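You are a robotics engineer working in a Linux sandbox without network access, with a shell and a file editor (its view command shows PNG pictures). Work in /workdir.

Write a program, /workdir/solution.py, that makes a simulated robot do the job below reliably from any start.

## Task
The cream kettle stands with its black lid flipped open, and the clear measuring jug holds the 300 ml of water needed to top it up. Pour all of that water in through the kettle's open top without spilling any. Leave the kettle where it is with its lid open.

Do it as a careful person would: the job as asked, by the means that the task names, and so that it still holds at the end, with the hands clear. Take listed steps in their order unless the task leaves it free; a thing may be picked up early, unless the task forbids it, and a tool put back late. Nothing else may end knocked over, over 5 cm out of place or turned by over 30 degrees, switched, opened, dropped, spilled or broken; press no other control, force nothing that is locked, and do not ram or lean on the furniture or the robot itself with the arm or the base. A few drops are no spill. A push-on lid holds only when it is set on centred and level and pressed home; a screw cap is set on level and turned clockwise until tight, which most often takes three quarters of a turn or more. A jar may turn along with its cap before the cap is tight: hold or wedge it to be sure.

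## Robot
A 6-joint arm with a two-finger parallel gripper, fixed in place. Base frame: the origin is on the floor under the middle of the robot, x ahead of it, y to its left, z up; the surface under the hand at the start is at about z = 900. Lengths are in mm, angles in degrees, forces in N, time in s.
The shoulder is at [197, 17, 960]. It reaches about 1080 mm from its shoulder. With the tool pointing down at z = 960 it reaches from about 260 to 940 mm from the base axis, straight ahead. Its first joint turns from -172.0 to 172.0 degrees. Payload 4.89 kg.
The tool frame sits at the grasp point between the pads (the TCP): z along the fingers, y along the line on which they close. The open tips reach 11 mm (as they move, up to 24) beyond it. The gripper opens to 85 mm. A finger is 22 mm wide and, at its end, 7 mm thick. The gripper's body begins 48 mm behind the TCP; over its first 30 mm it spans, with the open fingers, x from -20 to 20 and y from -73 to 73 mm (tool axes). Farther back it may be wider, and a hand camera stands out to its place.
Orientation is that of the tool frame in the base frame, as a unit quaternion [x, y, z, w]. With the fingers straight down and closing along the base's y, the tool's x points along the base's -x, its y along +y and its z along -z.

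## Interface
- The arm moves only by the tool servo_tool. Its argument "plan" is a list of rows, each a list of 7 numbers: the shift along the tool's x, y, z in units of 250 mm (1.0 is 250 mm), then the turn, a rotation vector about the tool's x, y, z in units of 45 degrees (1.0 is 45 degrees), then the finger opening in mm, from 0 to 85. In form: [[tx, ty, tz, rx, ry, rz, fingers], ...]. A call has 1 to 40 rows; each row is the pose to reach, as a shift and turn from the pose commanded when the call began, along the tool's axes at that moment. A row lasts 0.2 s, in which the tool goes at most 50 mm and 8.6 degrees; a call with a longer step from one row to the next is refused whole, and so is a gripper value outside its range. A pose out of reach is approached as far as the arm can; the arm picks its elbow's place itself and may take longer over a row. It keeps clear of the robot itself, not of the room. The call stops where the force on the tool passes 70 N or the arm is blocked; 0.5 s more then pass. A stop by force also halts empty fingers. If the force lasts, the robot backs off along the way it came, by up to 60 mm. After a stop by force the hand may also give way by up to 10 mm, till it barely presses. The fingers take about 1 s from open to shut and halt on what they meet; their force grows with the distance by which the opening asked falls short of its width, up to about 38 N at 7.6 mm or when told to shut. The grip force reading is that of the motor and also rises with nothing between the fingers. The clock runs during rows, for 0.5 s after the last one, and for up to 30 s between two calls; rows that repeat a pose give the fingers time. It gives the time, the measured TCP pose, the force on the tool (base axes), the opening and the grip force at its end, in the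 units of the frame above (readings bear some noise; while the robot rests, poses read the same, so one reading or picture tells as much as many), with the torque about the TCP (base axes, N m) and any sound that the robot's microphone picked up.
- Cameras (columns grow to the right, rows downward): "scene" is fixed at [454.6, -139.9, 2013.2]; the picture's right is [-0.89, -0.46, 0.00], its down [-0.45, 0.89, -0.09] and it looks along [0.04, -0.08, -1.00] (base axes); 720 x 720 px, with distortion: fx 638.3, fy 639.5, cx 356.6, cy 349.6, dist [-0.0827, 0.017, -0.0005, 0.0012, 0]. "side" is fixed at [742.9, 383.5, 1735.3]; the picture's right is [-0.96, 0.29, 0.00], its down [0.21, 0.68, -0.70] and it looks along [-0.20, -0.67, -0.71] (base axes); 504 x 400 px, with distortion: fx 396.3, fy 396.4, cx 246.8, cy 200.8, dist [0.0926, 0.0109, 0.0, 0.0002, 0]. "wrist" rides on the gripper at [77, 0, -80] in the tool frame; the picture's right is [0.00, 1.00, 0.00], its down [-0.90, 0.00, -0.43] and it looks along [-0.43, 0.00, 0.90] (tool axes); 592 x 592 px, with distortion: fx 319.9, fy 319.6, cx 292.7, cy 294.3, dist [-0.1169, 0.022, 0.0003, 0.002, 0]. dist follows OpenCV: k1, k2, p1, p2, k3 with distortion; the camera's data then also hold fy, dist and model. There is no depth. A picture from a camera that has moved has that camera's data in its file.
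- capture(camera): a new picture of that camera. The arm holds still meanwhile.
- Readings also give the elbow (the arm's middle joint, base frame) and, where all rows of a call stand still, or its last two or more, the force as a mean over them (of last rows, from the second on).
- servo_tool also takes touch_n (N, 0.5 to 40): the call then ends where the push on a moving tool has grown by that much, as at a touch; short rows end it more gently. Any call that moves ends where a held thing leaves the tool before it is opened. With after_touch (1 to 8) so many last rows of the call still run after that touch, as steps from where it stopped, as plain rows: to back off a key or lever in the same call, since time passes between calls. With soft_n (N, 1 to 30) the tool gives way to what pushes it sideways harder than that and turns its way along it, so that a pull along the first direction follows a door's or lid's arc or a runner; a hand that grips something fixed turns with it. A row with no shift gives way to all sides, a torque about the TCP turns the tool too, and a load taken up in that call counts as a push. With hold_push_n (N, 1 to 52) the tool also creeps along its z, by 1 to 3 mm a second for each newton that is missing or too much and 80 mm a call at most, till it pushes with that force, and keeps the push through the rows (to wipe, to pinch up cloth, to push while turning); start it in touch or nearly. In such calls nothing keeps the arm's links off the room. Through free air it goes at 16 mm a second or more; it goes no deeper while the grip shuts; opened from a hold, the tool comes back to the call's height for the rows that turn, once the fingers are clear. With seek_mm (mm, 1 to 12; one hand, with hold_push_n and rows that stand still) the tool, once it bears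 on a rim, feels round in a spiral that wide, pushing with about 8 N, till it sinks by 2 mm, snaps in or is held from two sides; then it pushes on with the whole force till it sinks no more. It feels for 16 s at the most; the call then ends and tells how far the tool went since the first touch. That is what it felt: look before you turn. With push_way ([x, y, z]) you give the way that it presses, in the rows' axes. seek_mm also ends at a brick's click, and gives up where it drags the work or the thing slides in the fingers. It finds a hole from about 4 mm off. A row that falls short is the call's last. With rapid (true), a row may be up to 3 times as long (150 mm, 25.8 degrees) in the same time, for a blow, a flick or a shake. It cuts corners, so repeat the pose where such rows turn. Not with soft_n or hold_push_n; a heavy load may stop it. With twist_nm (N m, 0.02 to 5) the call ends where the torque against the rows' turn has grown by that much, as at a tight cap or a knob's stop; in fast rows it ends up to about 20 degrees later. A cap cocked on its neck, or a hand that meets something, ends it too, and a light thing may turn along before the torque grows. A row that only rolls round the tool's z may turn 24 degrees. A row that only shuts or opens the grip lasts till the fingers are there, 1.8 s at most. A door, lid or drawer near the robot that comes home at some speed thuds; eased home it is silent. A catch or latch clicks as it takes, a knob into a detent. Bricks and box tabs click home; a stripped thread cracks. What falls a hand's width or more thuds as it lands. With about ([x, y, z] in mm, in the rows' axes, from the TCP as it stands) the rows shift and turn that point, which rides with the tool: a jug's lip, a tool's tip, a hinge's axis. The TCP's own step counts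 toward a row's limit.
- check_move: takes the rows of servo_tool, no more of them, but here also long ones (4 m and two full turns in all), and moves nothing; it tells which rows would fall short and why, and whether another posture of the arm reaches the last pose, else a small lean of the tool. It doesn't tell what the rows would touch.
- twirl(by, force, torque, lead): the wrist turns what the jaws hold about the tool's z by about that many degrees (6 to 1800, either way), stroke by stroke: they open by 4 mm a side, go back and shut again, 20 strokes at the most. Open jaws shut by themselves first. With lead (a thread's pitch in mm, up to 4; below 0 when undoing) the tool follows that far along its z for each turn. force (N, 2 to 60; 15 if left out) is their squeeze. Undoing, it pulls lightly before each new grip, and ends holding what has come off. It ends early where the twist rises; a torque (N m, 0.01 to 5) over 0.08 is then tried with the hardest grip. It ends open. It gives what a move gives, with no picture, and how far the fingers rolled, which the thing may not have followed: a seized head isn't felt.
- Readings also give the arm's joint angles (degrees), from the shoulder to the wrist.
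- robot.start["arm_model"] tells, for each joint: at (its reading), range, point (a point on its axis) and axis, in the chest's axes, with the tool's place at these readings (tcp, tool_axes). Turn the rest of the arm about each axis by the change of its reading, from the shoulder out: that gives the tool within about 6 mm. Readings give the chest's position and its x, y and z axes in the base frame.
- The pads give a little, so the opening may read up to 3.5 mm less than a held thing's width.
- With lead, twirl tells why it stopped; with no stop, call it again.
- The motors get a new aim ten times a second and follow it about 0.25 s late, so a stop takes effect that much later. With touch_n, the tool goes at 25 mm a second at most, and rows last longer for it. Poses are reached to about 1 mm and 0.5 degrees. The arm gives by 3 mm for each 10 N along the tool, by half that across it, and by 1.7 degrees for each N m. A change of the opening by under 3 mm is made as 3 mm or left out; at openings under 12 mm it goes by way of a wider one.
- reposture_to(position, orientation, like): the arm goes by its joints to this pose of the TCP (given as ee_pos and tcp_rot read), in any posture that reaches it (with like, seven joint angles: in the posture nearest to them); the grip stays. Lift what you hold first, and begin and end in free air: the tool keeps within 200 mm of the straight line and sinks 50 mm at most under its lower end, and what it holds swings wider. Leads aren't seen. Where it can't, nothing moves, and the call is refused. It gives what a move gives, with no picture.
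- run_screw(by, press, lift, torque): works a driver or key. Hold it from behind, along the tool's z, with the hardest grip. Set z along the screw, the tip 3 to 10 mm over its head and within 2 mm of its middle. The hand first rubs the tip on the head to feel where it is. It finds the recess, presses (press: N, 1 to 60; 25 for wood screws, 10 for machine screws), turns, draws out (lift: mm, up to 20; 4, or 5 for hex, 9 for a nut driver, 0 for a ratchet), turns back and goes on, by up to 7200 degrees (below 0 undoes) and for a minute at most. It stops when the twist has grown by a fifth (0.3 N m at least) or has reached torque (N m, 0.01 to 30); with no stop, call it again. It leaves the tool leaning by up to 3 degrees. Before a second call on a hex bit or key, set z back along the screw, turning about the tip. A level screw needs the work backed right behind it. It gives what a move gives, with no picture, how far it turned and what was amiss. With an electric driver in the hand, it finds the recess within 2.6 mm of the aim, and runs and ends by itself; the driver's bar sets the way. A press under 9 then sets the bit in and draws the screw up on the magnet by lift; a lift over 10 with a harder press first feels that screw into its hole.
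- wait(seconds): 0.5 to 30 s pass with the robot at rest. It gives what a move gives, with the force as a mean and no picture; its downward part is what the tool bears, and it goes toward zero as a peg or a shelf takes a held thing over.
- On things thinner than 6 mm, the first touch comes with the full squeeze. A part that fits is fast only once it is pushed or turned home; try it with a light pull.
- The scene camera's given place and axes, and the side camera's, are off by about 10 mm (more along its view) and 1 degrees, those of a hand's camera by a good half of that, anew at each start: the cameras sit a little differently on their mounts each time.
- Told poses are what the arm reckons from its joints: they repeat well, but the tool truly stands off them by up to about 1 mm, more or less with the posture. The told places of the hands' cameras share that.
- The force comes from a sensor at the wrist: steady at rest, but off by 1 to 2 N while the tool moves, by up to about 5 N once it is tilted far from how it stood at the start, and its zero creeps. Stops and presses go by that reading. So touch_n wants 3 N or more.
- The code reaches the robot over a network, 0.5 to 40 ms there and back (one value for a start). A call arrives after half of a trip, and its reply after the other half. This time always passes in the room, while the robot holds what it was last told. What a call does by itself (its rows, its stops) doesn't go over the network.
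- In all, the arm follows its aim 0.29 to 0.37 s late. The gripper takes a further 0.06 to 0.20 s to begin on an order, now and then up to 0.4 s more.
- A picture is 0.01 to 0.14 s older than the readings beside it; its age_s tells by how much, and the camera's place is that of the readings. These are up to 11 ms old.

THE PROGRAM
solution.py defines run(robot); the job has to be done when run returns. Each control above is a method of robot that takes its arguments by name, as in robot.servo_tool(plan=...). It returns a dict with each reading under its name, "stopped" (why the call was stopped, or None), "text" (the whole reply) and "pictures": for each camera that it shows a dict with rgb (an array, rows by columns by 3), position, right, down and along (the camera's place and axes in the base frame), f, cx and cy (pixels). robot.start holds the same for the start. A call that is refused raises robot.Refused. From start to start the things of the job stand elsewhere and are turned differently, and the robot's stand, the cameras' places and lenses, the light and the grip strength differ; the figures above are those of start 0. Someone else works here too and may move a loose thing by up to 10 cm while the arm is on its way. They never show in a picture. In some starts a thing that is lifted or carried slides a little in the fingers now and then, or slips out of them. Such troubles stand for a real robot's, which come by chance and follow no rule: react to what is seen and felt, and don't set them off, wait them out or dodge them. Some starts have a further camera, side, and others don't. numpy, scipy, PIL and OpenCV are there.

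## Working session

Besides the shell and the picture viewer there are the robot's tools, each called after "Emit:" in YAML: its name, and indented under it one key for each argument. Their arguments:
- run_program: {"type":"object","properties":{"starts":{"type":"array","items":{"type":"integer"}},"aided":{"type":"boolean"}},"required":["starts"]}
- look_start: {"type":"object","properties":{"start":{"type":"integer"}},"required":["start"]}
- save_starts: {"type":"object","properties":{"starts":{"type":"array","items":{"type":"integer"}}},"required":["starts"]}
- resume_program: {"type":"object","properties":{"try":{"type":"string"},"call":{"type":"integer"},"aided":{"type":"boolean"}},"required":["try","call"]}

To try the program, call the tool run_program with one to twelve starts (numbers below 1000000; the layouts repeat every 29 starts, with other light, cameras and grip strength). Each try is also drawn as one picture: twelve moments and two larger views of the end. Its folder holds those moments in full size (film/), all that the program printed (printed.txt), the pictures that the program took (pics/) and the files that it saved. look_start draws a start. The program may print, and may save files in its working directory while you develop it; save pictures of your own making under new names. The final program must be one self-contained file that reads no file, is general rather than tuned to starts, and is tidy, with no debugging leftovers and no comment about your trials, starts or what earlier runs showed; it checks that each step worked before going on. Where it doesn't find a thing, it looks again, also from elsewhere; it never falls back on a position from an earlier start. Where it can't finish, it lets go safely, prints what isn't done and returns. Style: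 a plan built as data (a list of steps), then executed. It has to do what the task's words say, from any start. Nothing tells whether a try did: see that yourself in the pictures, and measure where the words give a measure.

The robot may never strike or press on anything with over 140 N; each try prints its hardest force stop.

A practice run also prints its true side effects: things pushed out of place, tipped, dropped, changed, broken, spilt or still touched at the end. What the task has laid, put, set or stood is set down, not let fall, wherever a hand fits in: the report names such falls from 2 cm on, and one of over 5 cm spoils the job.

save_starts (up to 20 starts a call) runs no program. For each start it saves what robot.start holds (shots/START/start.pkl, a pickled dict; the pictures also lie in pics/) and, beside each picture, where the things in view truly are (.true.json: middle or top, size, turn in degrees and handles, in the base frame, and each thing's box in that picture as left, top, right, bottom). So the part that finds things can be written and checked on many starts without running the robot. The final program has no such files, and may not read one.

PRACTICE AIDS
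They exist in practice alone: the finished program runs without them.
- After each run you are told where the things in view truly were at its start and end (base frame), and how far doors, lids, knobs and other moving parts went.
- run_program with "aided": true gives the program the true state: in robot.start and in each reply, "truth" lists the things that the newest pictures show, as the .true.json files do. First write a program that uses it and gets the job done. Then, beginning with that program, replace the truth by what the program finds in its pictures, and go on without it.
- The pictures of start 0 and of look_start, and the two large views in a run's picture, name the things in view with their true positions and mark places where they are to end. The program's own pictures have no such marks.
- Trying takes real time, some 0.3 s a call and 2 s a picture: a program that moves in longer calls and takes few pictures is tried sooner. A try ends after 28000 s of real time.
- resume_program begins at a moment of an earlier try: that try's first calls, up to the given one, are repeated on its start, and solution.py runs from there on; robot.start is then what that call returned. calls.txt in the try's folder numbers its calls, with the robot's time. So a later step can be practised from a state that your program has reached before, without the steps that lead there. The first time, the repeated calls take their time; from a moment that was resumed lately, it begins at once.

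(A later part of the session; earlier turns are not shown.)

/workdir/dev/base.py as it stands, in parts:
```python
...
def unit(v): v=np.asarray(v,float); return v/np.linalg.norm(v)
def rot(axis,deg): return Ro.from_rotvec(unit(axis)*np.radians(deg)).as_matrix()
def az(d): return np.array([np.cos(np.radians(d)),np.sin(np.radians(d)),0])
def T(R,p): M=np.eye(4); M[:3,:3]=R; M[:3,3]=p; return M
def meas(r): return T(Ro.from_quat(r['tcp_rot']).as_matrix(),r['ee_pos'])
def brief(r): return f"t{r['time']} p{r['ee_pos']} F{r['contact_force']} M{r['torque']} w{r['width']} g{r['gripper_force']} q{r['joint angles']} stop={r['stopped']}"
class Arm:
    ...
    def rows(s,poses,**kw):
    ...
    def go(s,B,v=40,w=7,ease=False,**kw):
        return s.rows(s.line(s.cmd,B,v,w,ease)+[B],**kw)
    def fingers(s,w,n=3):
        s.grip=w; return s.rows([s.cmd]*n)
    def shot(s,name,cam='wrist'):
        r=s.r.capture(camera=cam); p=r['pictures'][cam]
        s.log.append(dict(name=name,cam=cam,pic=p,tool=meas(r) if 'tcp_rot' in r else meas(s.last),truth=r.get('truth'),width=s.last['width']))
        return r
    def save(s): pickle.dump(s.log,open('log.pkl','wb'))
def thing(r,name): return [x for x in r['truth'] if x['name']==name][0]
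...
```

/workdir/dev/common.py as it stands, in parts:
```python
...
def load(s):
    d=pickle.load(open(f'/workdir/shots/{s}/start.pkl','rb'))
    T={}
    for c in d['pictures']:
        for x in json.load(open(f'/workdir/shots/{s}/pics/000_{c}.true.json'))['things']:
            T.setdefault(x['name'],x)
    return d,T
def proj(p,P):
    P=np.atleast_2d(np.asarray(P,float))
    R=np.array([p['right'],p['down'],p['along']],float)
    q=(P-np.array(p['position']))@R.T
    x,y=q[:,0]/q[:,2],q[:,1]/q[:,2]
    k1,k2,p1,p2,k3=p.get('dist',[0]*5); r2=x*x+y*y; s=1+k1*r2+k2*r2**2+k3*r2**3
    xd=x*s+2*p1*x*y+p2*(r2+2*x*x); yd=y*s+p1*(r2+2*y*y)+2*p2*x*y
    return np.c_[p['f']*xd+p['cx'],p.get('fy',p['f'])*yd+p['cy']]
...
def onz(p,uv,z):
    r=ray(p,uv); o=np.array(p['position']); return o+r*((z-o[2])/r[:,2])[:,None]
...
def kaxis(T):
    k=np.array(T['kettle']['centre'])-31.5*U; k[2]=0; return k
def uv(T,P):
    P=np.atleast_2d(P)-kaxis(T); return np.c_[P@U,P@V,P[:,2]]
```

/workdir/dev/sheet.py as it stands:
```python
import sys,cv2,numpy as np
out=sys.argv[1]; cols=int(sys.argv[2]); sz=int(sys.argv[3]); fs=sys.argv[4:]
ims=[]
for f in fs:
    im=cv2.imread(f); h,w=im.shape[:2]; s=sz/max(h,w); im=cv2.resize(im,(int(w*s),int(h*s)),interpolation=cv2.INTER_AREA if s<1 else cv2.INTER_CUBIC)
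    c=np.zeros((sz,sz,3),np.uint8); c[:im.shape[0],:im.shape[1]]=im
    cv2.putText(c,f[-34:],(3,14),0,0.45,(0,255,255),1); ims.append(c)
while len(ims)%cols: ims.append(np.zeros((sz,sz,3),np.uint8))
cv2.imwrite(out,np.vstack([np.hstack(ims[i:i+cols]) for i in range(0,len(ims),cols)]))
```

View /tmp/a.png

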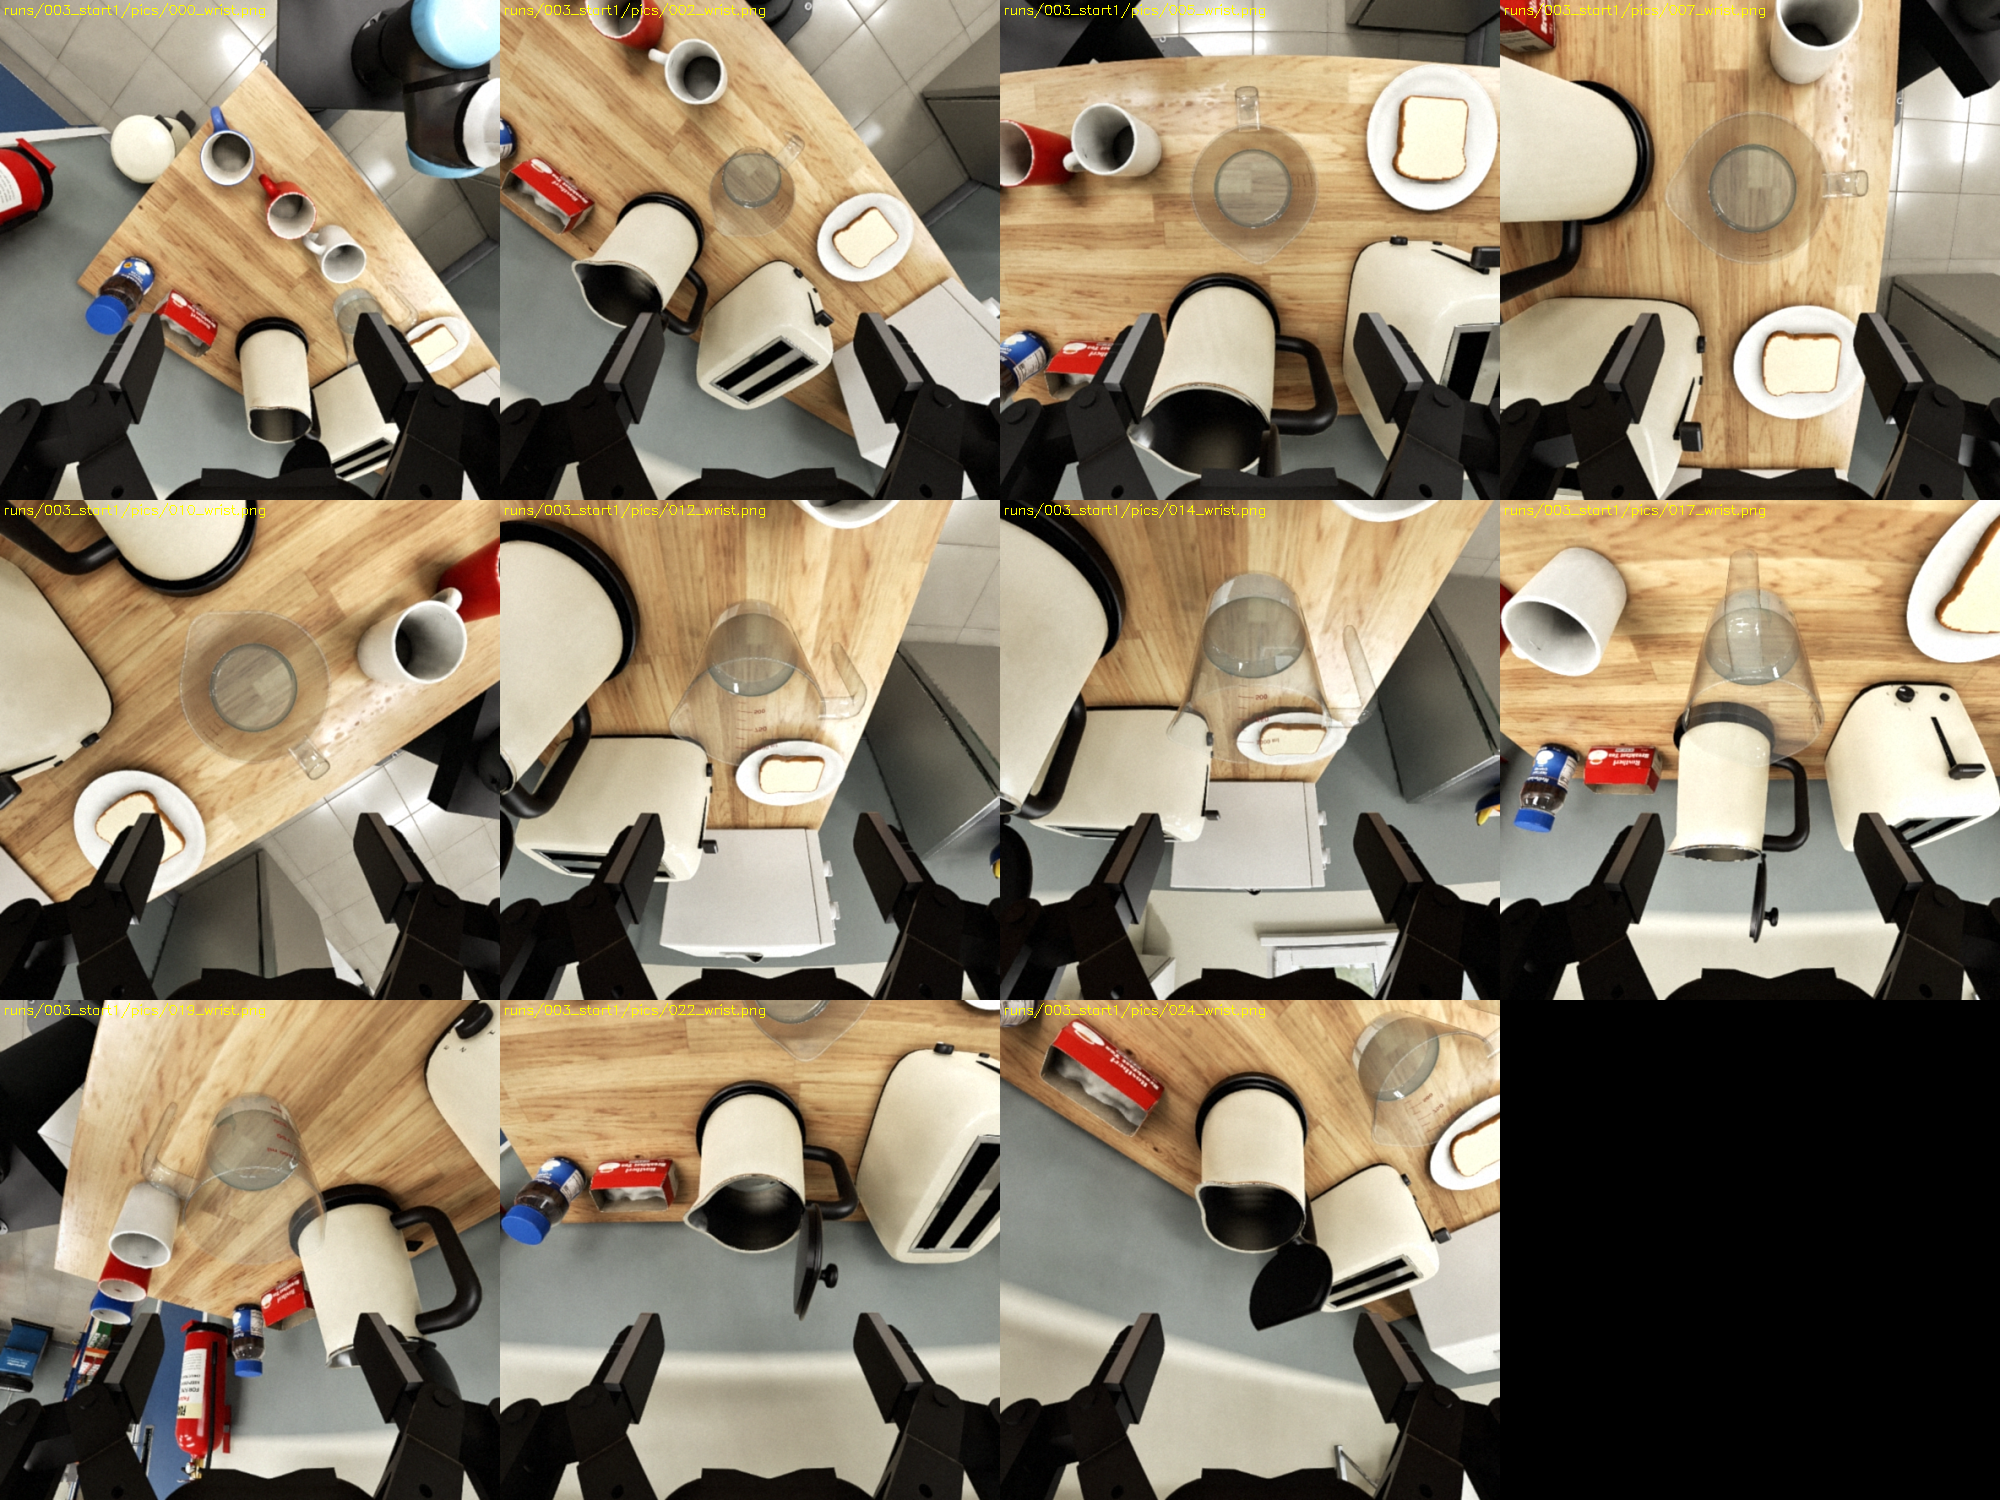

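```bash
cd /workdir/dev; cat > cal.py <<'E'
import pickle,numpy as np,cv2,time,sys
from scipy.spatial.transform import Rotation as Ro
from scipy.optimize import least_squares
from common import *
np.set_printoptions(precision=2,suppress=True,linewidth=160)
def axes(p): return np.array([p['right'],p['down'],p['along']],float)
def corrected(p,x):
    q=dict(p); A=axes(p); u,_,v=np.linalg.svd(A); A=u@v
    q['position']=np.array(p['position'])+x[:3]@A
    q['right'],q['down'],q['along']=Ro.from_rotvec(np.radians(x[3:6])).as_matrix()@A
    return q
def calibrate(pics):
    sift=cv2.SIFT_create(3000,contrastThreshold=0.015)
    F=[]
    for p in pics:
        g=cv2.cvtColor(p['rgb'],cv2.COLOR_RGB2GRAY)
        k,d=sift.detectAndCompute(g,None); F.append((np.array([a.pt for a in k]),d))
    M=[]
    for i in range(len(pics)):
        for j in range(i):
            m=cv2.BFMatcher().knnMatch(F[i][1],F[j][1],k=2)
            m=np.array([(a.queryIdx,a.trainIdx) for a,b in m if a.distance<.75*b.distance])
            if len(m)<5: continue
            a,b=F[i][0][m[:,0]],F[j][0][m[:,1]]
            A,B=onz(pics[i],a,900),onz(pics[j],b,900)
            ok=np.linalg.norm(A-B,axis=1)<25
            if ok.sum()>8: M.append((i,j,a[ok],b[ok]))
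    def res(x):
        q=[corrected(p,x) for p in pics]
        return np.concatenate([(onz(q[i],a,x[6])-onz(q[j],b,x[6]))[:,:2].ravel() for i,j,a,b in M]+[x[:3]/10,x[3:6]])
    x=np.r_[np.zeros(6),900]
    for sc in (5,1.5,.6):
        x=least_squares(res,x,loss='cauchy',f_scale=sc).x
    r=res(x); print('n',len(r)//2,'x',x,'med',np.median(abs(r)),[(i,j,len(a)) for i,j,a,b in M][:8])
    return x
if __name__=='__main__':
    L=pickle.load(open(sys.argv[1],'rb')); pics=[l['pic'] for l in L]
    t=time.time(); x=calibrate(pics); print(time.time()-t)
    for sub in ([0,1,2],[0,1,8],[1,2,3],[0,2,8,9],[4,6,7]): calibrate([pics[i] for i in sub])
    pickle.dump([corrected(p,x) for p in pics],open('/tmp/cal.pkl','wb'))
E
python3 cal.py ../runs/003_start1/log.pkl
```

```text
n 3372 x [ -4.17  -3.72  -0.87  -0.29   0.35  -0.1  901.11] med 0.6443211574612633 [(1, 0, 195), (2, 0, 147), (2, 1, 266), (3, 0, 109), (3, 1, 223), (3, 2, 479), (4, 0, 44), (4, 1, 30)]
3.5430963039398193
n 611 x [ -4.47  -3.59  -1.53  -0.28   0.21   0.3  901.35] med 0.6612268294732075 [(1, 0, 195), (2, 0, 147), (2, 1, 266)]
n 605 x [ -3.82  -3.86  -0.82  -0.3    0.41  -0.07 902.33] med 0.7527829860700592 [(1, 0, 195), (2, 0, 202), (2, 1, 205)]
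n 971 x [ -0.24  12.51 -78.18  -0.38   8.56 -34.36 987.19] med 0.5728415184059941 [(1, 0, 266), (2, 0, 223), (2, 1, 479)]
n 716 x [ -3.84  -3.45  -0.83  -0.29   0.45  -0.17 901.52] med 0.6901794692889496 [(1, 0, 147), (2, 0, 202), (2, 1, 129), (3, 0, 66), (3, 1, 68), (3, 2, 101)]
n 91 x [  -1.02  -56.25  242.19    0.01   -0.18   -1.19 1001.33] med 0.21545879620384767 [(1, 0, 29), (2, 0, 10), (2, 1, 49)]
```

```bash
cd /workdir/dev; cat > cal.py <<'E'
import pickle,numpy as np,cv2,time,sys
from scipy.spatial.transform import Rotation as Ro
from scipy.optimize import least_squares
from common import *
np.set_printoptions(precision=2,suppress=True,linewidth=160)
def axes(p): return np.array([p['right'],p['down'],p['along']],float)
def corrected(p,x):
    q=dict(p); A=axes(p); u,_,v=np.linalg.svd(A); A=u@v
    q['position']=np.array(p['position'])+x[:3]@A
    q['right'],q['down'],q['along']=Ro.from_rotvec(np.radians(x[3:6])).as_matrix()@A
    if len(x)>7:
        q['f']=p['f']+x[7]; q['fy']=p['fy']+x[7]; q['cx']=p['cx']+x[8]; q['cy']=p['cy']+x[9]; q['dist']=np.array(p['dist'])+[x[10]/100,0,0,0,0]
    return q
def matches(pics):
    sift=cv2.SIFT_create(3000,contrastThreshold=0.015,enable_precise_upscale=True)
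    F=[]
    for p in pics:
        g=cv2.cvtColor(p['rgb'],cv2.COLOR_RGB2GRAY)
        k,d=sift.detectAndCompute(g,None); F.append((np.array([a.pt for a in k]),d))
    M=[]
    for i in range(len(pics)):
        for j in range(i):
            m=cv2.BFMatcher().knnMatch(F[i][1],F[j][1],k=2)
            m=np.array([(a.queryIdx,a.trainIdx) for a,b in m if a.distance<.75*b.distance])
            if len(m)<5: continue
            a,b=F[i][0][m[:,0]],F[j][0][m[:,1]]
            A,B=onz(pics[i],a,900),onz(pics[j],b,900)
            ok=np.linalg.norm(A-B,axis=1)<25
            if ok.sum()>8: M.append((i,j,a[ok],b[ok]))
    return M
def calibrate(pics,extra=0,per=False):
    M=matches(pics)
    def cams(x):
        q=[corrected(p,x[:7+extra]) for p in pics]
        if per: q=[corrected(p,x[7+extra+6*i:13+extra+6*i]) for i,p in enumerate(q)]
        return q
    def res(x):
        q=cams(x)
        return np.concatenate([proj(q[j],onz(q[i],a,x[6]))-b for i,j,a,b in M])
    x=np.r_[np.zeros(6),900,np.zeros(extra),np.zeros(6*len(pics)*per)]
    for sc in (8,3,1.5,1,1):
        w=1/np.sqrt(1+(res(x)**2).sum(1)/sc**2)[:,None]
        x=least_squares(lambda x:np.r_[(res(x)*w).ravel(),x[:3]/5,x[3:6]*2,(x[6]-900)/2,x[7+extra:]*np.tile([3,3,3,15,15,15],len(pics)*per)],x).x
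    r=res(x); print('n',len(r),'x',x[:7+extra],'med',np.median(abs(r)))
    if per: print(x[7+extra:].reshape(-1,6))
    return cams(x)
if __name__=='__main__':
    L=pickle.load(open(sys.argv[1],'rb')); pics=[l['pic'] for l in L]
    calibrate(pics); calibrate(pics,4); q=calibrate(pics,0,True); calibrate(pics,4,True)
    for sub in ([0,1,2],[0,1,8],[1,2,3],[0,2,8,9],[4,6,7]): calibrate([pics[i] for i in sub])
    pickle.dump(q,open('/tmp/cal.pkl','wb'))
E
python3 cal.py ../runs/003_start1/log.pkl
```

```text
n 3353 x [ -4.17  -3.77  -0.95  -0.24   0.31  -0.1  901.06] med 0.40714583560381357
n 3353 x [ -4.48  -3.79  -1.21  -0.28   0.37  -0.09 901.03   0.24  -0.65  -0.19   0.03] med 0.40420465787775584
n 3353 x [ -4.28  -3.69  -1.24  -0.24   0.31  -0.09 901.1 ] med 0.3781375415659767
[[ 0.01  0.05  0.02 -0.02  0.02 -0.03]
 [ 0.13  0.03 -0.01 -0.01 -0.01  0.  ]
 [ 0.08 -0.04  0.09 -0.01 -0.02  0.  ]
 [ 0.09  0.02 -0.13 -0.02 -0.02  0.  ]
 [-0.09 -0.08  0.13 -0.01 -0.02  0.03]
 [-0.05 -0.01  0.02 -0.01 -0.01  0.05]
 [-0.14  0.01 -0.02 -0.02  0.03 -0.03]
 [-0.03  0.02 -0.13  0.04  0.02  0.01]
 [-0.02 -0.01  0.07  0.02  0.01 -0.02]
 [-0.01 -0.01 -0.03  0.04 -0.   -0.02]]
n 3353 x [ -4.76  -3.54  -1.73  -0.21   0.36  -0.04 901.18   0.58  -0.83   0.34   0.01] med 0.37497272928013103
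[[-0.09  0.03 -0.01 -0.02  0.04 -0.02]
 [ 0.06  0.05 -0.06 -0.01  0.    0.02]
 [ 0.01 -0.05  0.12 -0.02 -0.01  0.  ]
 [ 0.03  0.07 -0.12 -0.03 -0.03  0.01]
 [-0.03 -0.11  0.14 -0.01 -0.01  0.02]
 [ 0.04 -0.02  0.03 -0.   -0.01  0.03]
 [-0.11 -0.01  0.02 -0.01  0.03 -0.03]
 [ 0.02  0.02 -0.08  0.05  0.03 -0.  ]
 [ 0.02 -0.02 -0.01  0.01 -0.01 -0.01]
 [ 0.01  0.02 -0.03  0.04 -0.03 -0.02]]
n 613 x [ -3.74  -3.79  -1.02  -0.24   0.31   0.1  901.37] med 0.40361703054301756
n 605 x [ -3.19  -4.09  -0.66  -0.28   0.37  -0.03 900.54] med 0.5396013246073181
n 930 x [ -4.07  -4.17   0.12  -0.23   0.27   0.05 900.09] med 0.32122579551445085
n 707 x [ -4.08  -2.88  -0.58  -0.33   0.38  -0.19 901.26] med 0.4348523392084047
n 88 x [ -4.76  -3.38  -3.13  -0.18   0.26  -0.15 900.98] med 0.3498828401602765
```

```bash
cd /workdir/dev; cat > jm.py <<'E'
import pickle,numpy as np,cv2
from common import *
pics=pickle.load(open('/tmp/cal.pkl','rb'))
y=np.radians(139); h=np.array([np.cos(y),np.sin(y),0]); s=np.array([-h[1],h[0],0]); c=np.array([569,-23,900.])-14*h; Z=np.array([0,0,1.])
def rect(p,o,a,b,ra,rb,k=5):
    A,B=np.meshgrid(np.arange(ra[0],ra[1],1/k),np.arange(rb[1],rb[0],-1/k))
    q=proj(p,o+A.reshape(-1,1)*a+B.reshape(-1,1)*b).astype(np.float32).reshape(*A.shape,2)
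    im=cv2.remap(p['rgb'][:,:,::-1].copy(),q[...,0],q[...,1],cv2.INTER_CUBIC)
    im=np.clip((im.astype(float)-im.mean())*1.6+140,0,255).astype(np.uint8)
    for x in range(ra[0],ra[1],10):
        for yy in range(rb[0],rb[1],10):
            cv2.circle(im,(int((x-ra[0])*k),int((rb[1]-yy)*k)),1 if x%50 or yy%50 else 3,(255,0,0),-1)
        if x%20==0: cv2.putText(im,str(x),(int((x-ra[0])*k)-8,12),0,.4,(255,0,0))
    for yy in range(rb[0],rb[1],10): cv2.putText(im,str(yy),(0,int((rb[1]-yy)*k)+4),0,.4,(255,0,0))
    return im
if __name__=='__main__':
    a=rect(pics[5],c,h,Z,(-80,120),(-10,160),4.5); b=rect(pics[4],c,h,Z,(-80,120),(-10,160),4.5)
    d=rect(pics[2],c+145*Z,h,s,(-80,120),(-70,70),4.5); e=rect(pics[6],c+95*h,s,Z,(-100,100),(10,150),4.5)
    cv2.imwrite('/tmp/a.png',np.vstack([np.hstack([a,b]),np.hstack([d,e])]))
E
python3 jm.py
```

```text
(no output)
```

View /tmp/a.png

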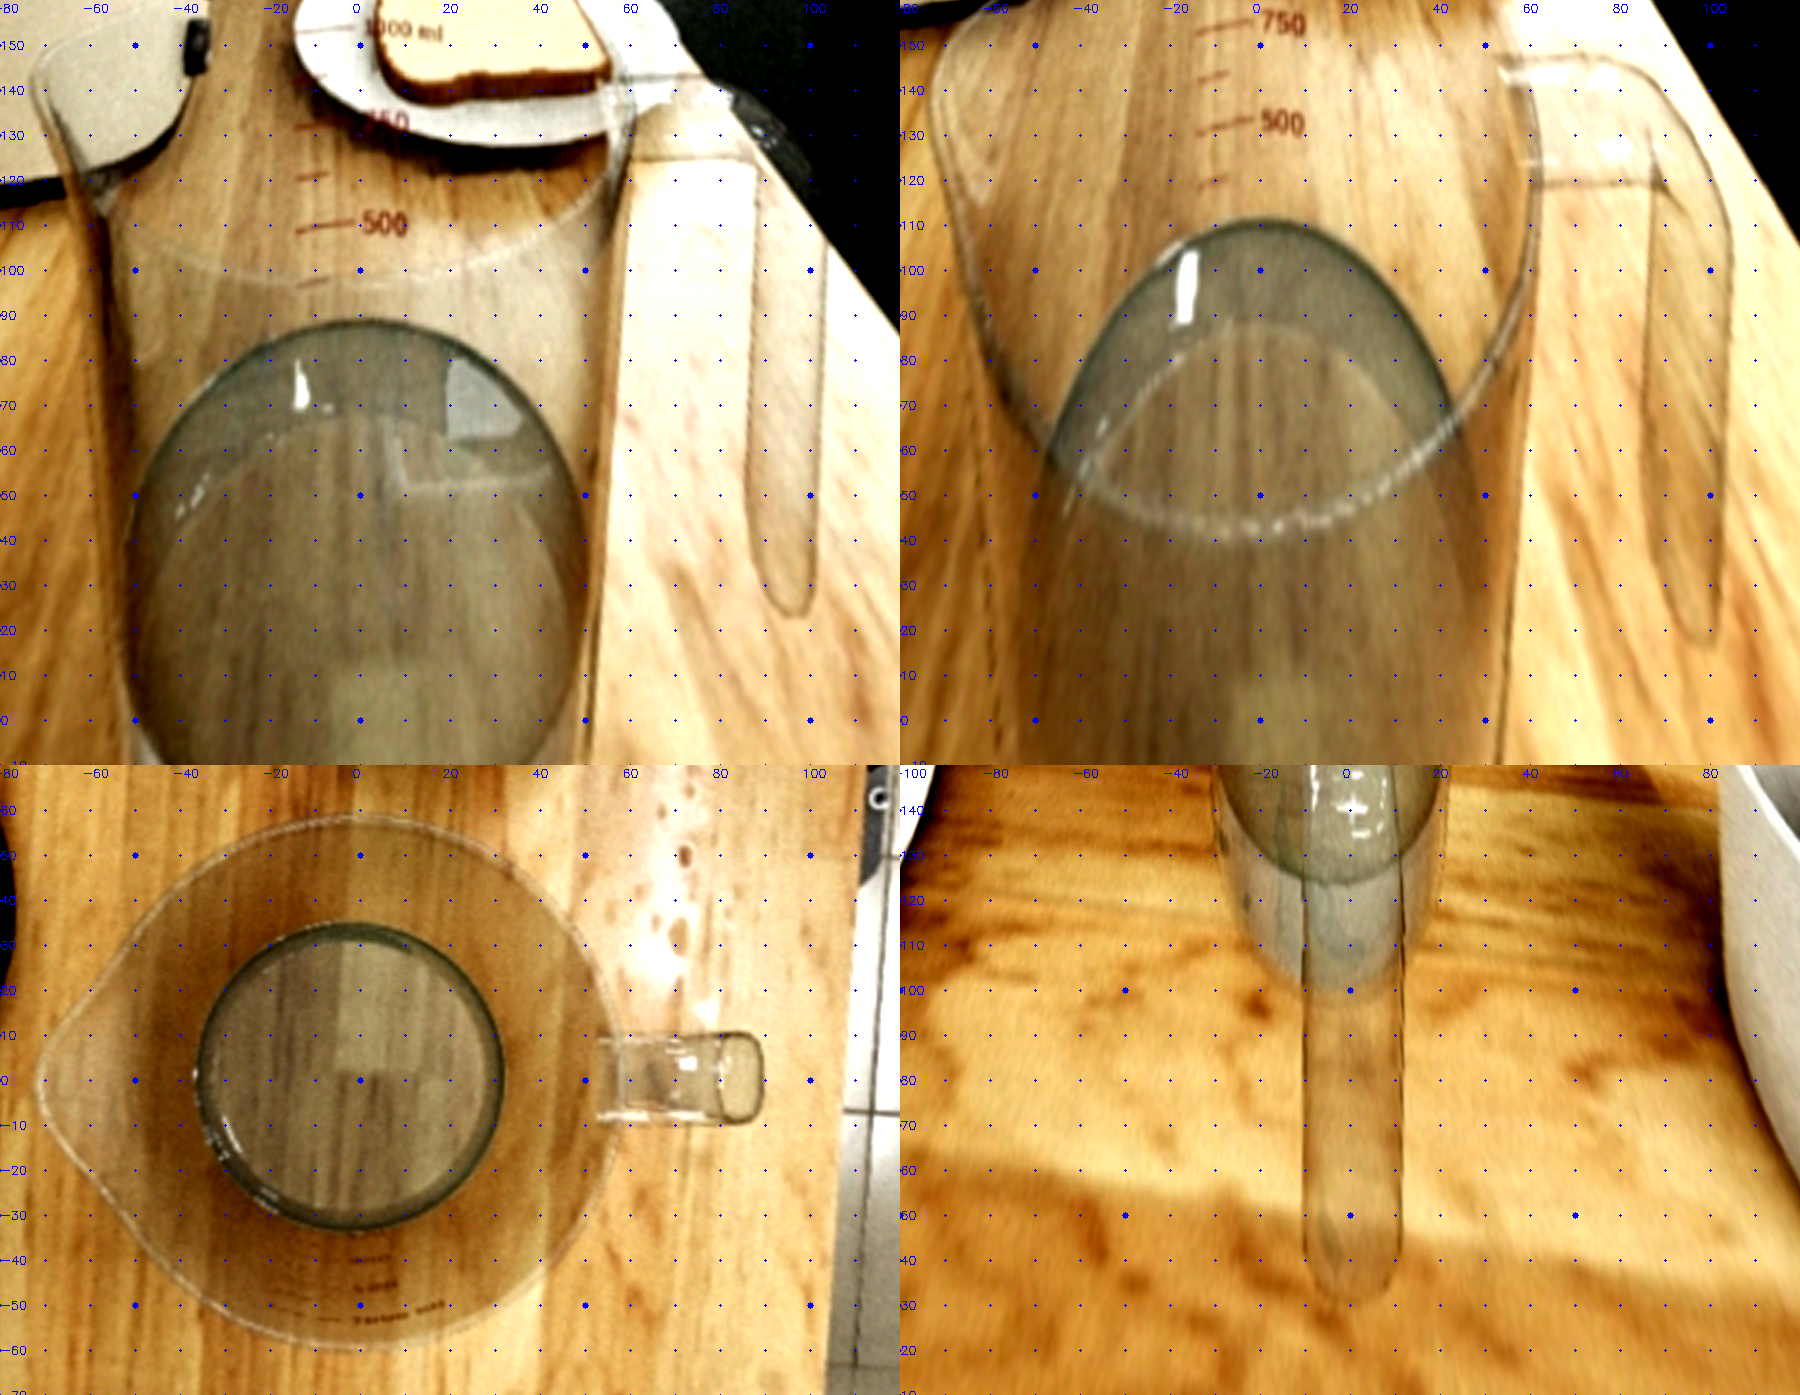

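```bash
cd /workdir/dev; cat > kin.py <<'E'
class Kin:
    def __init__(s,start):
        m=start['arm_model']; C=np.array(start['chest axes']).T; o=np.array(start['chest position'])
        s.idx=[i for i,a in enumerate(m['axis']) if np.any(a)]
        s.at=np.array(m['at'])[s.idx]; s.rng=np.array(m['range'])[s.idx]
        s.pt=np.array(m['point'])[s.idx]@C.T+o; s.ax=np.array([unit(C@m['axis'][i]) for i in s.idx])
        s.tool=meas(start)
    def fk(s,q):
        M=np.eye(4); P=[];A=[]
        for p,a,d in zip(s.pt,s.ax,q-s.at):
            P.append(M[:3,:3]@p+M[:3,3]); A.append(M[:3,:3]@a)
            R=Ro.from_rotvec(a*np.radians(d)).as_matrix(); M=M@T(R,p-R@p)
        return M@s.tool,np.array(P),np.array(A)
    def ik(s,G,q):
        q=np.array(q,float)
        for _ in range(30):
            M,P,A=s.fk(q)
            e=np.r_[(G[:3,3]-M[:3,3])/300,Ro.from_matrix(G[:3,:3]@M[:3,:3].T).as_rotvec()]
            if np.linalg.norm(e)<1e-3: return q
            J=np.r_[np.cross(A,M[:3,3]-P).T/300,A.T]
            d=np.linalg.solve(J.T@J+1e-4*np.eye(6),J.T@e); q=q+np.degrees(d)*min(1,.4/np.abs(d).max())
        return None
def jugpose(lip,heading,tilt):
    h=az(heading); R0=np.c_[-h,np.cross(Z,-h),Z]; R=rot(np.cross(Z,h),tilt)@R0
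    return T(R,np.array(lip)-R@[-72,0,143])
def grasp(phi,x=92,z=108,flip=1):
    zz=np.array([-np.sin(np.radians(phi)),0,-np.cos(np.radians(phi))]); y=np.array([0,-1.,0])*flip
    return T(np.c_[np.cross(y,zz),y,zz],[x,0,z])
E
cat > t1.py <<'E'
exec(open('base.py').read()); exec(open('kin.py').read())
from common import load,kaxis,uv,U,V
np.set_printoptions(precision=0,suppress=True,linewidth=200)
for s in (1,22,26):
  d,Tr=load(s); K=Kin(d); k=kaxis(Tr)
  for head in (45,70):
    q=K.at
    for t in (0,25,50,60,70,80,90,100):
        lip=k-15*az(head)+[0,0,1150 if t<60 else 1140]
        G=jugpose(lip,head,t)@grasp(0); q=K.ik(G,q); M,P,A=K.fk(q)
        W=G[:3,3]-242*G[:3,2]
        if t>=50: print(s,head,t,q,'W',uv(Tr,W)[0],'w1',uv(Tr,P[4])[0],'fore',uv(Tr,P[3])[0],'elb',uv(Tr,P[2])[0])
# onset of pouring
xs,ys,zs=np.meshgrid(np.arange(-72,60,1.),np.arange(-60,60,1.),np.arange(3,145,1.))
ins=np.hypot(xs,ys)<49+zs*8.5/145; x,z=xs[ins],zs[ins]
for t in range(45,92,5):
    a=np.radians(t); print(t,((x+72)*np.sin(a)+(z-143)*np.cos(a)<0).sum()/1000,((x+58)*np.sin(a)+(z-143)*np.cos(a)<0).sum()/1000)
E
python3 t1.py
```

```text
1 45 50 [-27.  30.  43.  53. 137. -63.] W [  38.   -0. 1409.] w1 [   9.  -90. 1443.] fore [-112.  -50. 1443.] elb [-227. -407. 1327.]
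1 45 60 [-24.  37.  33.  37. 144. -52.] W [  82.   -0. 1386.] w1 [  51.  -79. 1439.] fore [ -67.  -33. 1439.] elb [-200. -375. 1301.]Traceback (most recent call last):
  File "/workdir/dev/t1.py", line 10, in <module>
    G=jugpose(lip,head,t)@grasp(0); q=K.ik(G,q); M,P,A=K.fk(q)
                                                       ~~~~^^^
  File "<string>", line 10, in fk
TypeError: unsupported operand type(s) for -: 'NoneType' and 'float'
```

```bash
cd /workdir; cat >> dev/kin.py <<'E'
def side(psi,d=12,z=90,x=95):
    # tool comes from the jug's left (looking along the spout = -x): -y side
    zz=np.array([0,np.sin(np.radians(psi)),-np.cos(np.radians(psi))]); xx=np.array([0,np.cos(np.radians(psi)),np.sin(np.radians(psi))])
    return T(np.c_[xx,np.cross(zz,xx),zz],np.array([x,0,z])-d*zz)
def jugT(j):
    h=az(j['yaw']); c=np.array(j['centre'])-14.3*h; c[2]=900
    return T(np.c_[h,np.cross(Z,h),Z],c)
def sh(v): return T(np.eye(3),v)
def jinfo(r):
    j=[x for x in r['truth'] if x['name']=='measuring jug']
    if not j: return 'no jug'
    j=j[0]; M=np.linalg.inv(meas(r))
    return f"jug {j['centre']} yaw {j['yaw']} tilt {j['tilt']} in tool c {np.round((M@[*j['centre'],1])[:3])} h {np.round((M@[*j['handles'][0],1])[:3])}"
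E
cat > dev/e2.py <<'E'
def run(robot):
    a=Arm(robot); J=jugT(thing(robot.start,'measuring jug')); k=thing(robot.start,'kettle')
    kk=np.array(k['centre'])-31.5*az(45); kk[2]=0
    g=side(60); G=J@g
    def say(n): print(n,brief(a.last),jinfo(a.last))
    a.grip=22
    a.go(sh([0,0,100])@G@sh([0,0,-60])); a.go(G@sh([0,0,-50]),v=25); a.shot('pre'); say('pre')
    a.go(G,v=6,touch_n=4); say('in'); a.shot('in'); a.shot('in','side')
    a.fingers(0,5); say('shut'); a.shot('shut')
    a.go(sh([0,0,15])@G,v=5); say('lift'); robot.wait(seconds=1)
    a.go(sh([0,0,180])@G,v=15,ease=True); say('up'); a.shot('up')
    def tilt(t,lip): return jugpose(kk+lip,45,t)@g
    a.go(tilt(30,-110*az(45)-60*az(-45)+[0,0,1200]),v=15,w=3,ease=True); say('near')
    a.go(tilt(55,-15*az(45)+[0,0,1165]),v=10,w=2,ease=True); say('over'); a.shot('over','scene'); a.shot('over')
    for t0,t1 in ((55,70),(70,80),(80,90),(90,100)):
        ts=np.arange(t0,t1+.01,.5)[1:]
        a.rows([tilt(t,-15*az(45)+[0,0,np.interp(t,[55,85],[1165,1137])]) for t in ts]); say(f'tilt{t1}'); a.shot('t','side'); a.shot('t','scene')
    a.last=robot.wait(seconds=3); say('wait'); a.shot('end')
    a.go(tilt(55,-15*az(45)+[0,0,1165]),v=10,w=3,ease=True)
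    a.go(tilt(30,-110*az(45)-60*az(-45)+[0,0,1200]),v=15,w=3,ease=True)
    a.go(sh([0,0,180])@G,v=20,w=4,ease=True); say('back')
    a.go(sh([0,0,15])@G,v=20,ease=True); say('low')
    a.go(sh([0,0,-5])@G,v=2,touch_n=4); say('down')
    a.fingers(22,4); a.go(a.cmd@sh([0,0,-50]),v=10); a.go(sh([0,0,150])@a.cmd); say('end')
    a.save()
E
cat dev/base.py dev/kin.py dev/e2.py > solution.py
```

```text
(no output)
```

Emit:
run_program:
  starts: [6]
  aided: true

```text
start 6: the program ran to its end; ended at 66 s after 38 calls; force stops 0; side effects: mixing jug tipped; spilled 226 ml or g; spilled 226 ml, and the words allow no drop; mixing jug is still touched; something was spilt; picture: runs/004_start6/film.png
truly, at the start (base frame, mm): measuring jug middle [603.0, -57.0, 972.0], turned -135.0 degrees; kettle middle [811.0, -271.0, 1014.0], turned 45.0 degrees; mug middle [499.0, -202.0, 947.0], turned -115.0 degrees
truly, at the end (base frame, mm): measuring jug middle [494.0, 254.0, 1261.0], turned -111.0 degrees; kettle middle [811.0, -271.0, 1014.0], turned 45.0 degrees; microwave power dial middle [832.0, 407.0, 1094.0], turned to 180.0 degrees (shut 0.0, open 180.0)
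truly, parts that move: kettle lid turns from 0 (shut) to 82 (open) degrees: 82 at the start, 82 to 82 on the way, 82 at the end; toaster browning dial turns from 0 (shut) to 250 (open) degrees: 100 at the start, 100 to 100 on the way, 100 at the end; toaster cancel button slides from 0 (shut) to 2 (open) mm: -0 at the start, -0 to -0 on the way, -0 at the end; kettle switch turns from 0 (shut) to 14 (open) degrees: 0 at the start, 0 to 0 on the way, 0 at the end; toaster lever slides from 0 (shut) to 76 (open) mm: -0 at the start, -0 to -0 on the way, -0 at the end; microwave power dial turns from 0 (shut) to 180 (open) degrees: 180 at the start, 180 to 180 on the way, 180 at the end; microwave timer dial turns from 0 (shut) to 300 (open) degrees: 0 at the start, 0 to 0 on the way, 0 at the end
125.6, 169.7, 109.5, -175.3] stop=None jug [602.0, -130.0, 1155.0] yaw -135.0 tilt 8 in tool c [-19. -81.  22.] h [-10.  -0.  17.]
over t24.8 p[558.2, -170.8, 1202.1] F[1.1, -1.3, -5.1] M[-0.23, 0.36, -0.01] w9.9 g30.4 q[-22.6, -10.9, 0.0, 121.4, 167.0, 114.5, -175.4] stop=None jug [618.0, -125.0, 1162.0] yaw -135.0 tilt 12 in tool c [-19. -80.  22.] h [-9. -1. 18.]
tilt70 t26.9 p[559.9, -167.5, 1208.6] F[1.7, -1.2, -4.9] M[-0.22, 0.39, -0.09] w9.9 g30.9 q[-20.7, -10.2, 0.0, 119.8, 165.1, 118.0, -175.5] stop=None jug [620.0, -124.0, 1166.0] yaw -136.0 tilt 14 in tool c [-18. -81.  22.] h [-9. -1. 18.]
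tilt80 t29.2 p[563.1, -163.6, 1217.4] F[1.7, -1.6, -5.3] M[-0.22, 0.34, -0.07] w9.9 g31.2 q[-18.8, -9.4, 0.0, 117.5, 162.1, 121.6, -175.4] stop=None jug [622.0, -122.0, 1172.0] yaw -137.0 tilt 16 in tool c [-18. -80.  21.] h [-9. -0. 18.]
tilt90 t31.5 p[565.7, -158.4, 1225.8] F[1.5, -1.8, -5.1] M[-0.16, 0.35, -0.04] w9.9 g30.5 q[-16.8, -8.6, 0.0, 115.3, 159.1, 125.1, -175.3] stop=None jug [623.0, -119.0, 1177.0] yaw -138.0 tilt 19 in tool c [-19. -80.  21.] h [-10.  -0.  18.]
tilt100 t33.6 p[566.3, -155.6, 1234.8] F[1.9, -1.4, -5.4] M[-0.22, 0.38, -0.13] w9.9 g31.0 q[-15.4, -8.0, 0.0, 113.2, 155.8, 128.3, -175.4] stop=None jug [623.0, -119.0, 1183.0] yaw -138.0 tilt 22 in tool c [-18. -80.  22.] h [-9. -0. 18.]
wait t37.1 p[566.4, -155.6, 1234.7] F[1.8, -1.3, -5.6] M[-0.24, 0.36, -0.14] w9.9 g30.7 q[-15.4, -8.0, 0.0, 113.2, 155.8, 128.3, -175.4] stop=None jug [623.0, -118.0, 1183.0] yaw -138.0 tilt 22 in tool c [-18. -81.  21.] h [-9. -0. 18.]
back t53.2 p[474.0, 157.1, 1209.7] F[0.4, -2.9, -4.1] M[-0.11, 0.0, 0.36] w9.9 g30.4 q[26.0, -6.4, 0.0, 135.0, 209.5, 136.0, -90.7] stop=None jug [512.0, 174.0, 1284.0] yaw -144.0 tilt 78 in tool c [-19. -80.  21.] h [-9.  1. 17.]
low t56.9 p[599.0, 262.4, 1182.9] F[0.9, -2.5, -3.9] M[-0.12, -0.02, 0.31] w9.9 g29.7 q[31.1, 18.0, 0.0, 112.5, 210.9, 140.9, -89.6] stop=None jug [636.0, 280.0, 1257.0] yaw -143.0 tilt 79 in tool c [-20. -80.  21.] h [-10.  -0.  17.]
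down t59.7 p[613.4, 274.8, 1179.9] F[0.4, -3.0, -4.0] M[-0.13, -0.07, 0.38] w9.9 g31.0 q[31.5, 20.4, 0.0, 109.5, 210.2, 141.3, -89.5] stop=None jug [651.0, 292.0, 1254.0] yaw -143.0 tilt 79 in tool c [-19. -80.  21.] h [-9. -0. 17.]
end t65.6 p[453.4, 196.5, 1208.9] F[0.7, -2.5, -3.0] M[-0.18, 0.09, 0.31] w19.7 g5.3 q[34.9, -3.3, 0.0, 132.5, 208.7, 144.7, -88.4] stop=None jug [494.0, 254.0, 1261.0] yaw -111.0 tilt 58 in tool c [-61. -62.  13.] h [-19.   8.  16.]
```

```bash
cd /workdir; head -7 runs/004_start6/printed.txt | cut -c1-260; ls runs/004_start6/pics | grep png | tr '\n' ' '; python3 dev/sheet.py /tmp/a.png 3 560 $(ls runs/004_start6/pics/*.png | sed -n 4,9p)
```

```text
pre t6.9 p[507.7, -76.0, 1021.1] F[1.8, -1.3, -0.5] M[0.01, 0.11, -0.05] w22.0 g0.0 q[-12.1, 0.3, 0.0, 145.7, 201.3, 118.2, -162.0] stop=None jug [603.0, -57.0, 972.0] yaw -135.0 tilt 0 in tool c [-15. -81.  71.] h [-9. -0. 67.]
in t9.7 p[538.3, -107.1, 996.4] F[1.3, -1.6, -1.0] M[-0.01, 0.04, 0.03] w22.0 g0.0 q[-16.5, 8.9, 0.0, 143.0, 208.4, 114.6, -164.8] stop=None jug [603.0, -57.0, 972.0] yaw -135.0 tilt 0 in tool c [-16. -81.  21.] h [-9. -1. 17.]
shut t12.2 p[538.3, -106.8, 996.8] F[1.2, -1.7, 2.0] M[0.43, -0.35, 0.02] w9.9 g30.7 q[-16.8, 8.8, 0.0, 143.2, 208.8, 113.8, -164.1] stop=None jug [603.0, -56.0, 973.0] yaw -135.0 tilt 0 in tool c [-17. -81.  21.] h [-9. -0. 18.]
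lift t13.8 p[538.6, -106.3, 1010.9] F[2.0, -1.8, -5.7] M[-0.25, 0.39, -0.02] w9.9 g31.4 q[-16.3, 5.9, 0.0, 142.2, 204.4, 114.8, -164.9] stop=None jug [602.0, -56.0, 983.0] yaw -134.0 tilt 3 in tool c [-19. -81.  22.] h [-10.  -1.  17.]
up t19.7 p[538.6, -106.7, 1175.4] F[1.9, -2.1, -5.3] M[-0.21, 0.42, 0.01] w9.9 g31.1 q[-16.5, -14.7, 0.0, 128.6, 170.7, 114.6, -164.8] stop=None jug [602.0, -57.0, 1148.0] yaw -134.0 tilt 2 in tool c [-19. -80.  22.] h [-9. -0. 17.]
near t22.8 p[540.2, -177.7, 1191.0] F[1.9, -1.0, -5.4] M[-0.3, 0.39, -0.11] w9.9 g30.5 q[-26.3, -13.8, 0.0, 125.6, 169.7, 109.5, -175.3] stop=None jug [602.0, -130.0, 1155.0] yaw -135.0 tilt 8 in tool c [-19. -81.  22.] h [-10.  -0.  17.]
over t24.8 p[558.2, -170.8, 1202.1] F[1.1, -1.3, -5.1] M[-0.23, 0.36, -0.01] w9.9 g30.4 q[-22.6, -10.9, 0.0, 121.4, 167.0, 114.5, -175.4] stop=None jug [618.0, -125.0, 1162.0] yaw -135.0 tilt 12 in tool c [-19. -80.  22.] h [-9. -1. 18.]
000_scene.png 000_side.png 000_wrist.png 004_wrist.png 006_wrist.png 007_side.png 010_wrist.png 015_wrist.png 019_scene.png 020_wrist.png 022_side.png 023_scene.png 025_side.png 026_scene.png 028_side.png 029_scene.png 031_side.png 032_scene.png 034_wrist.png 
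```

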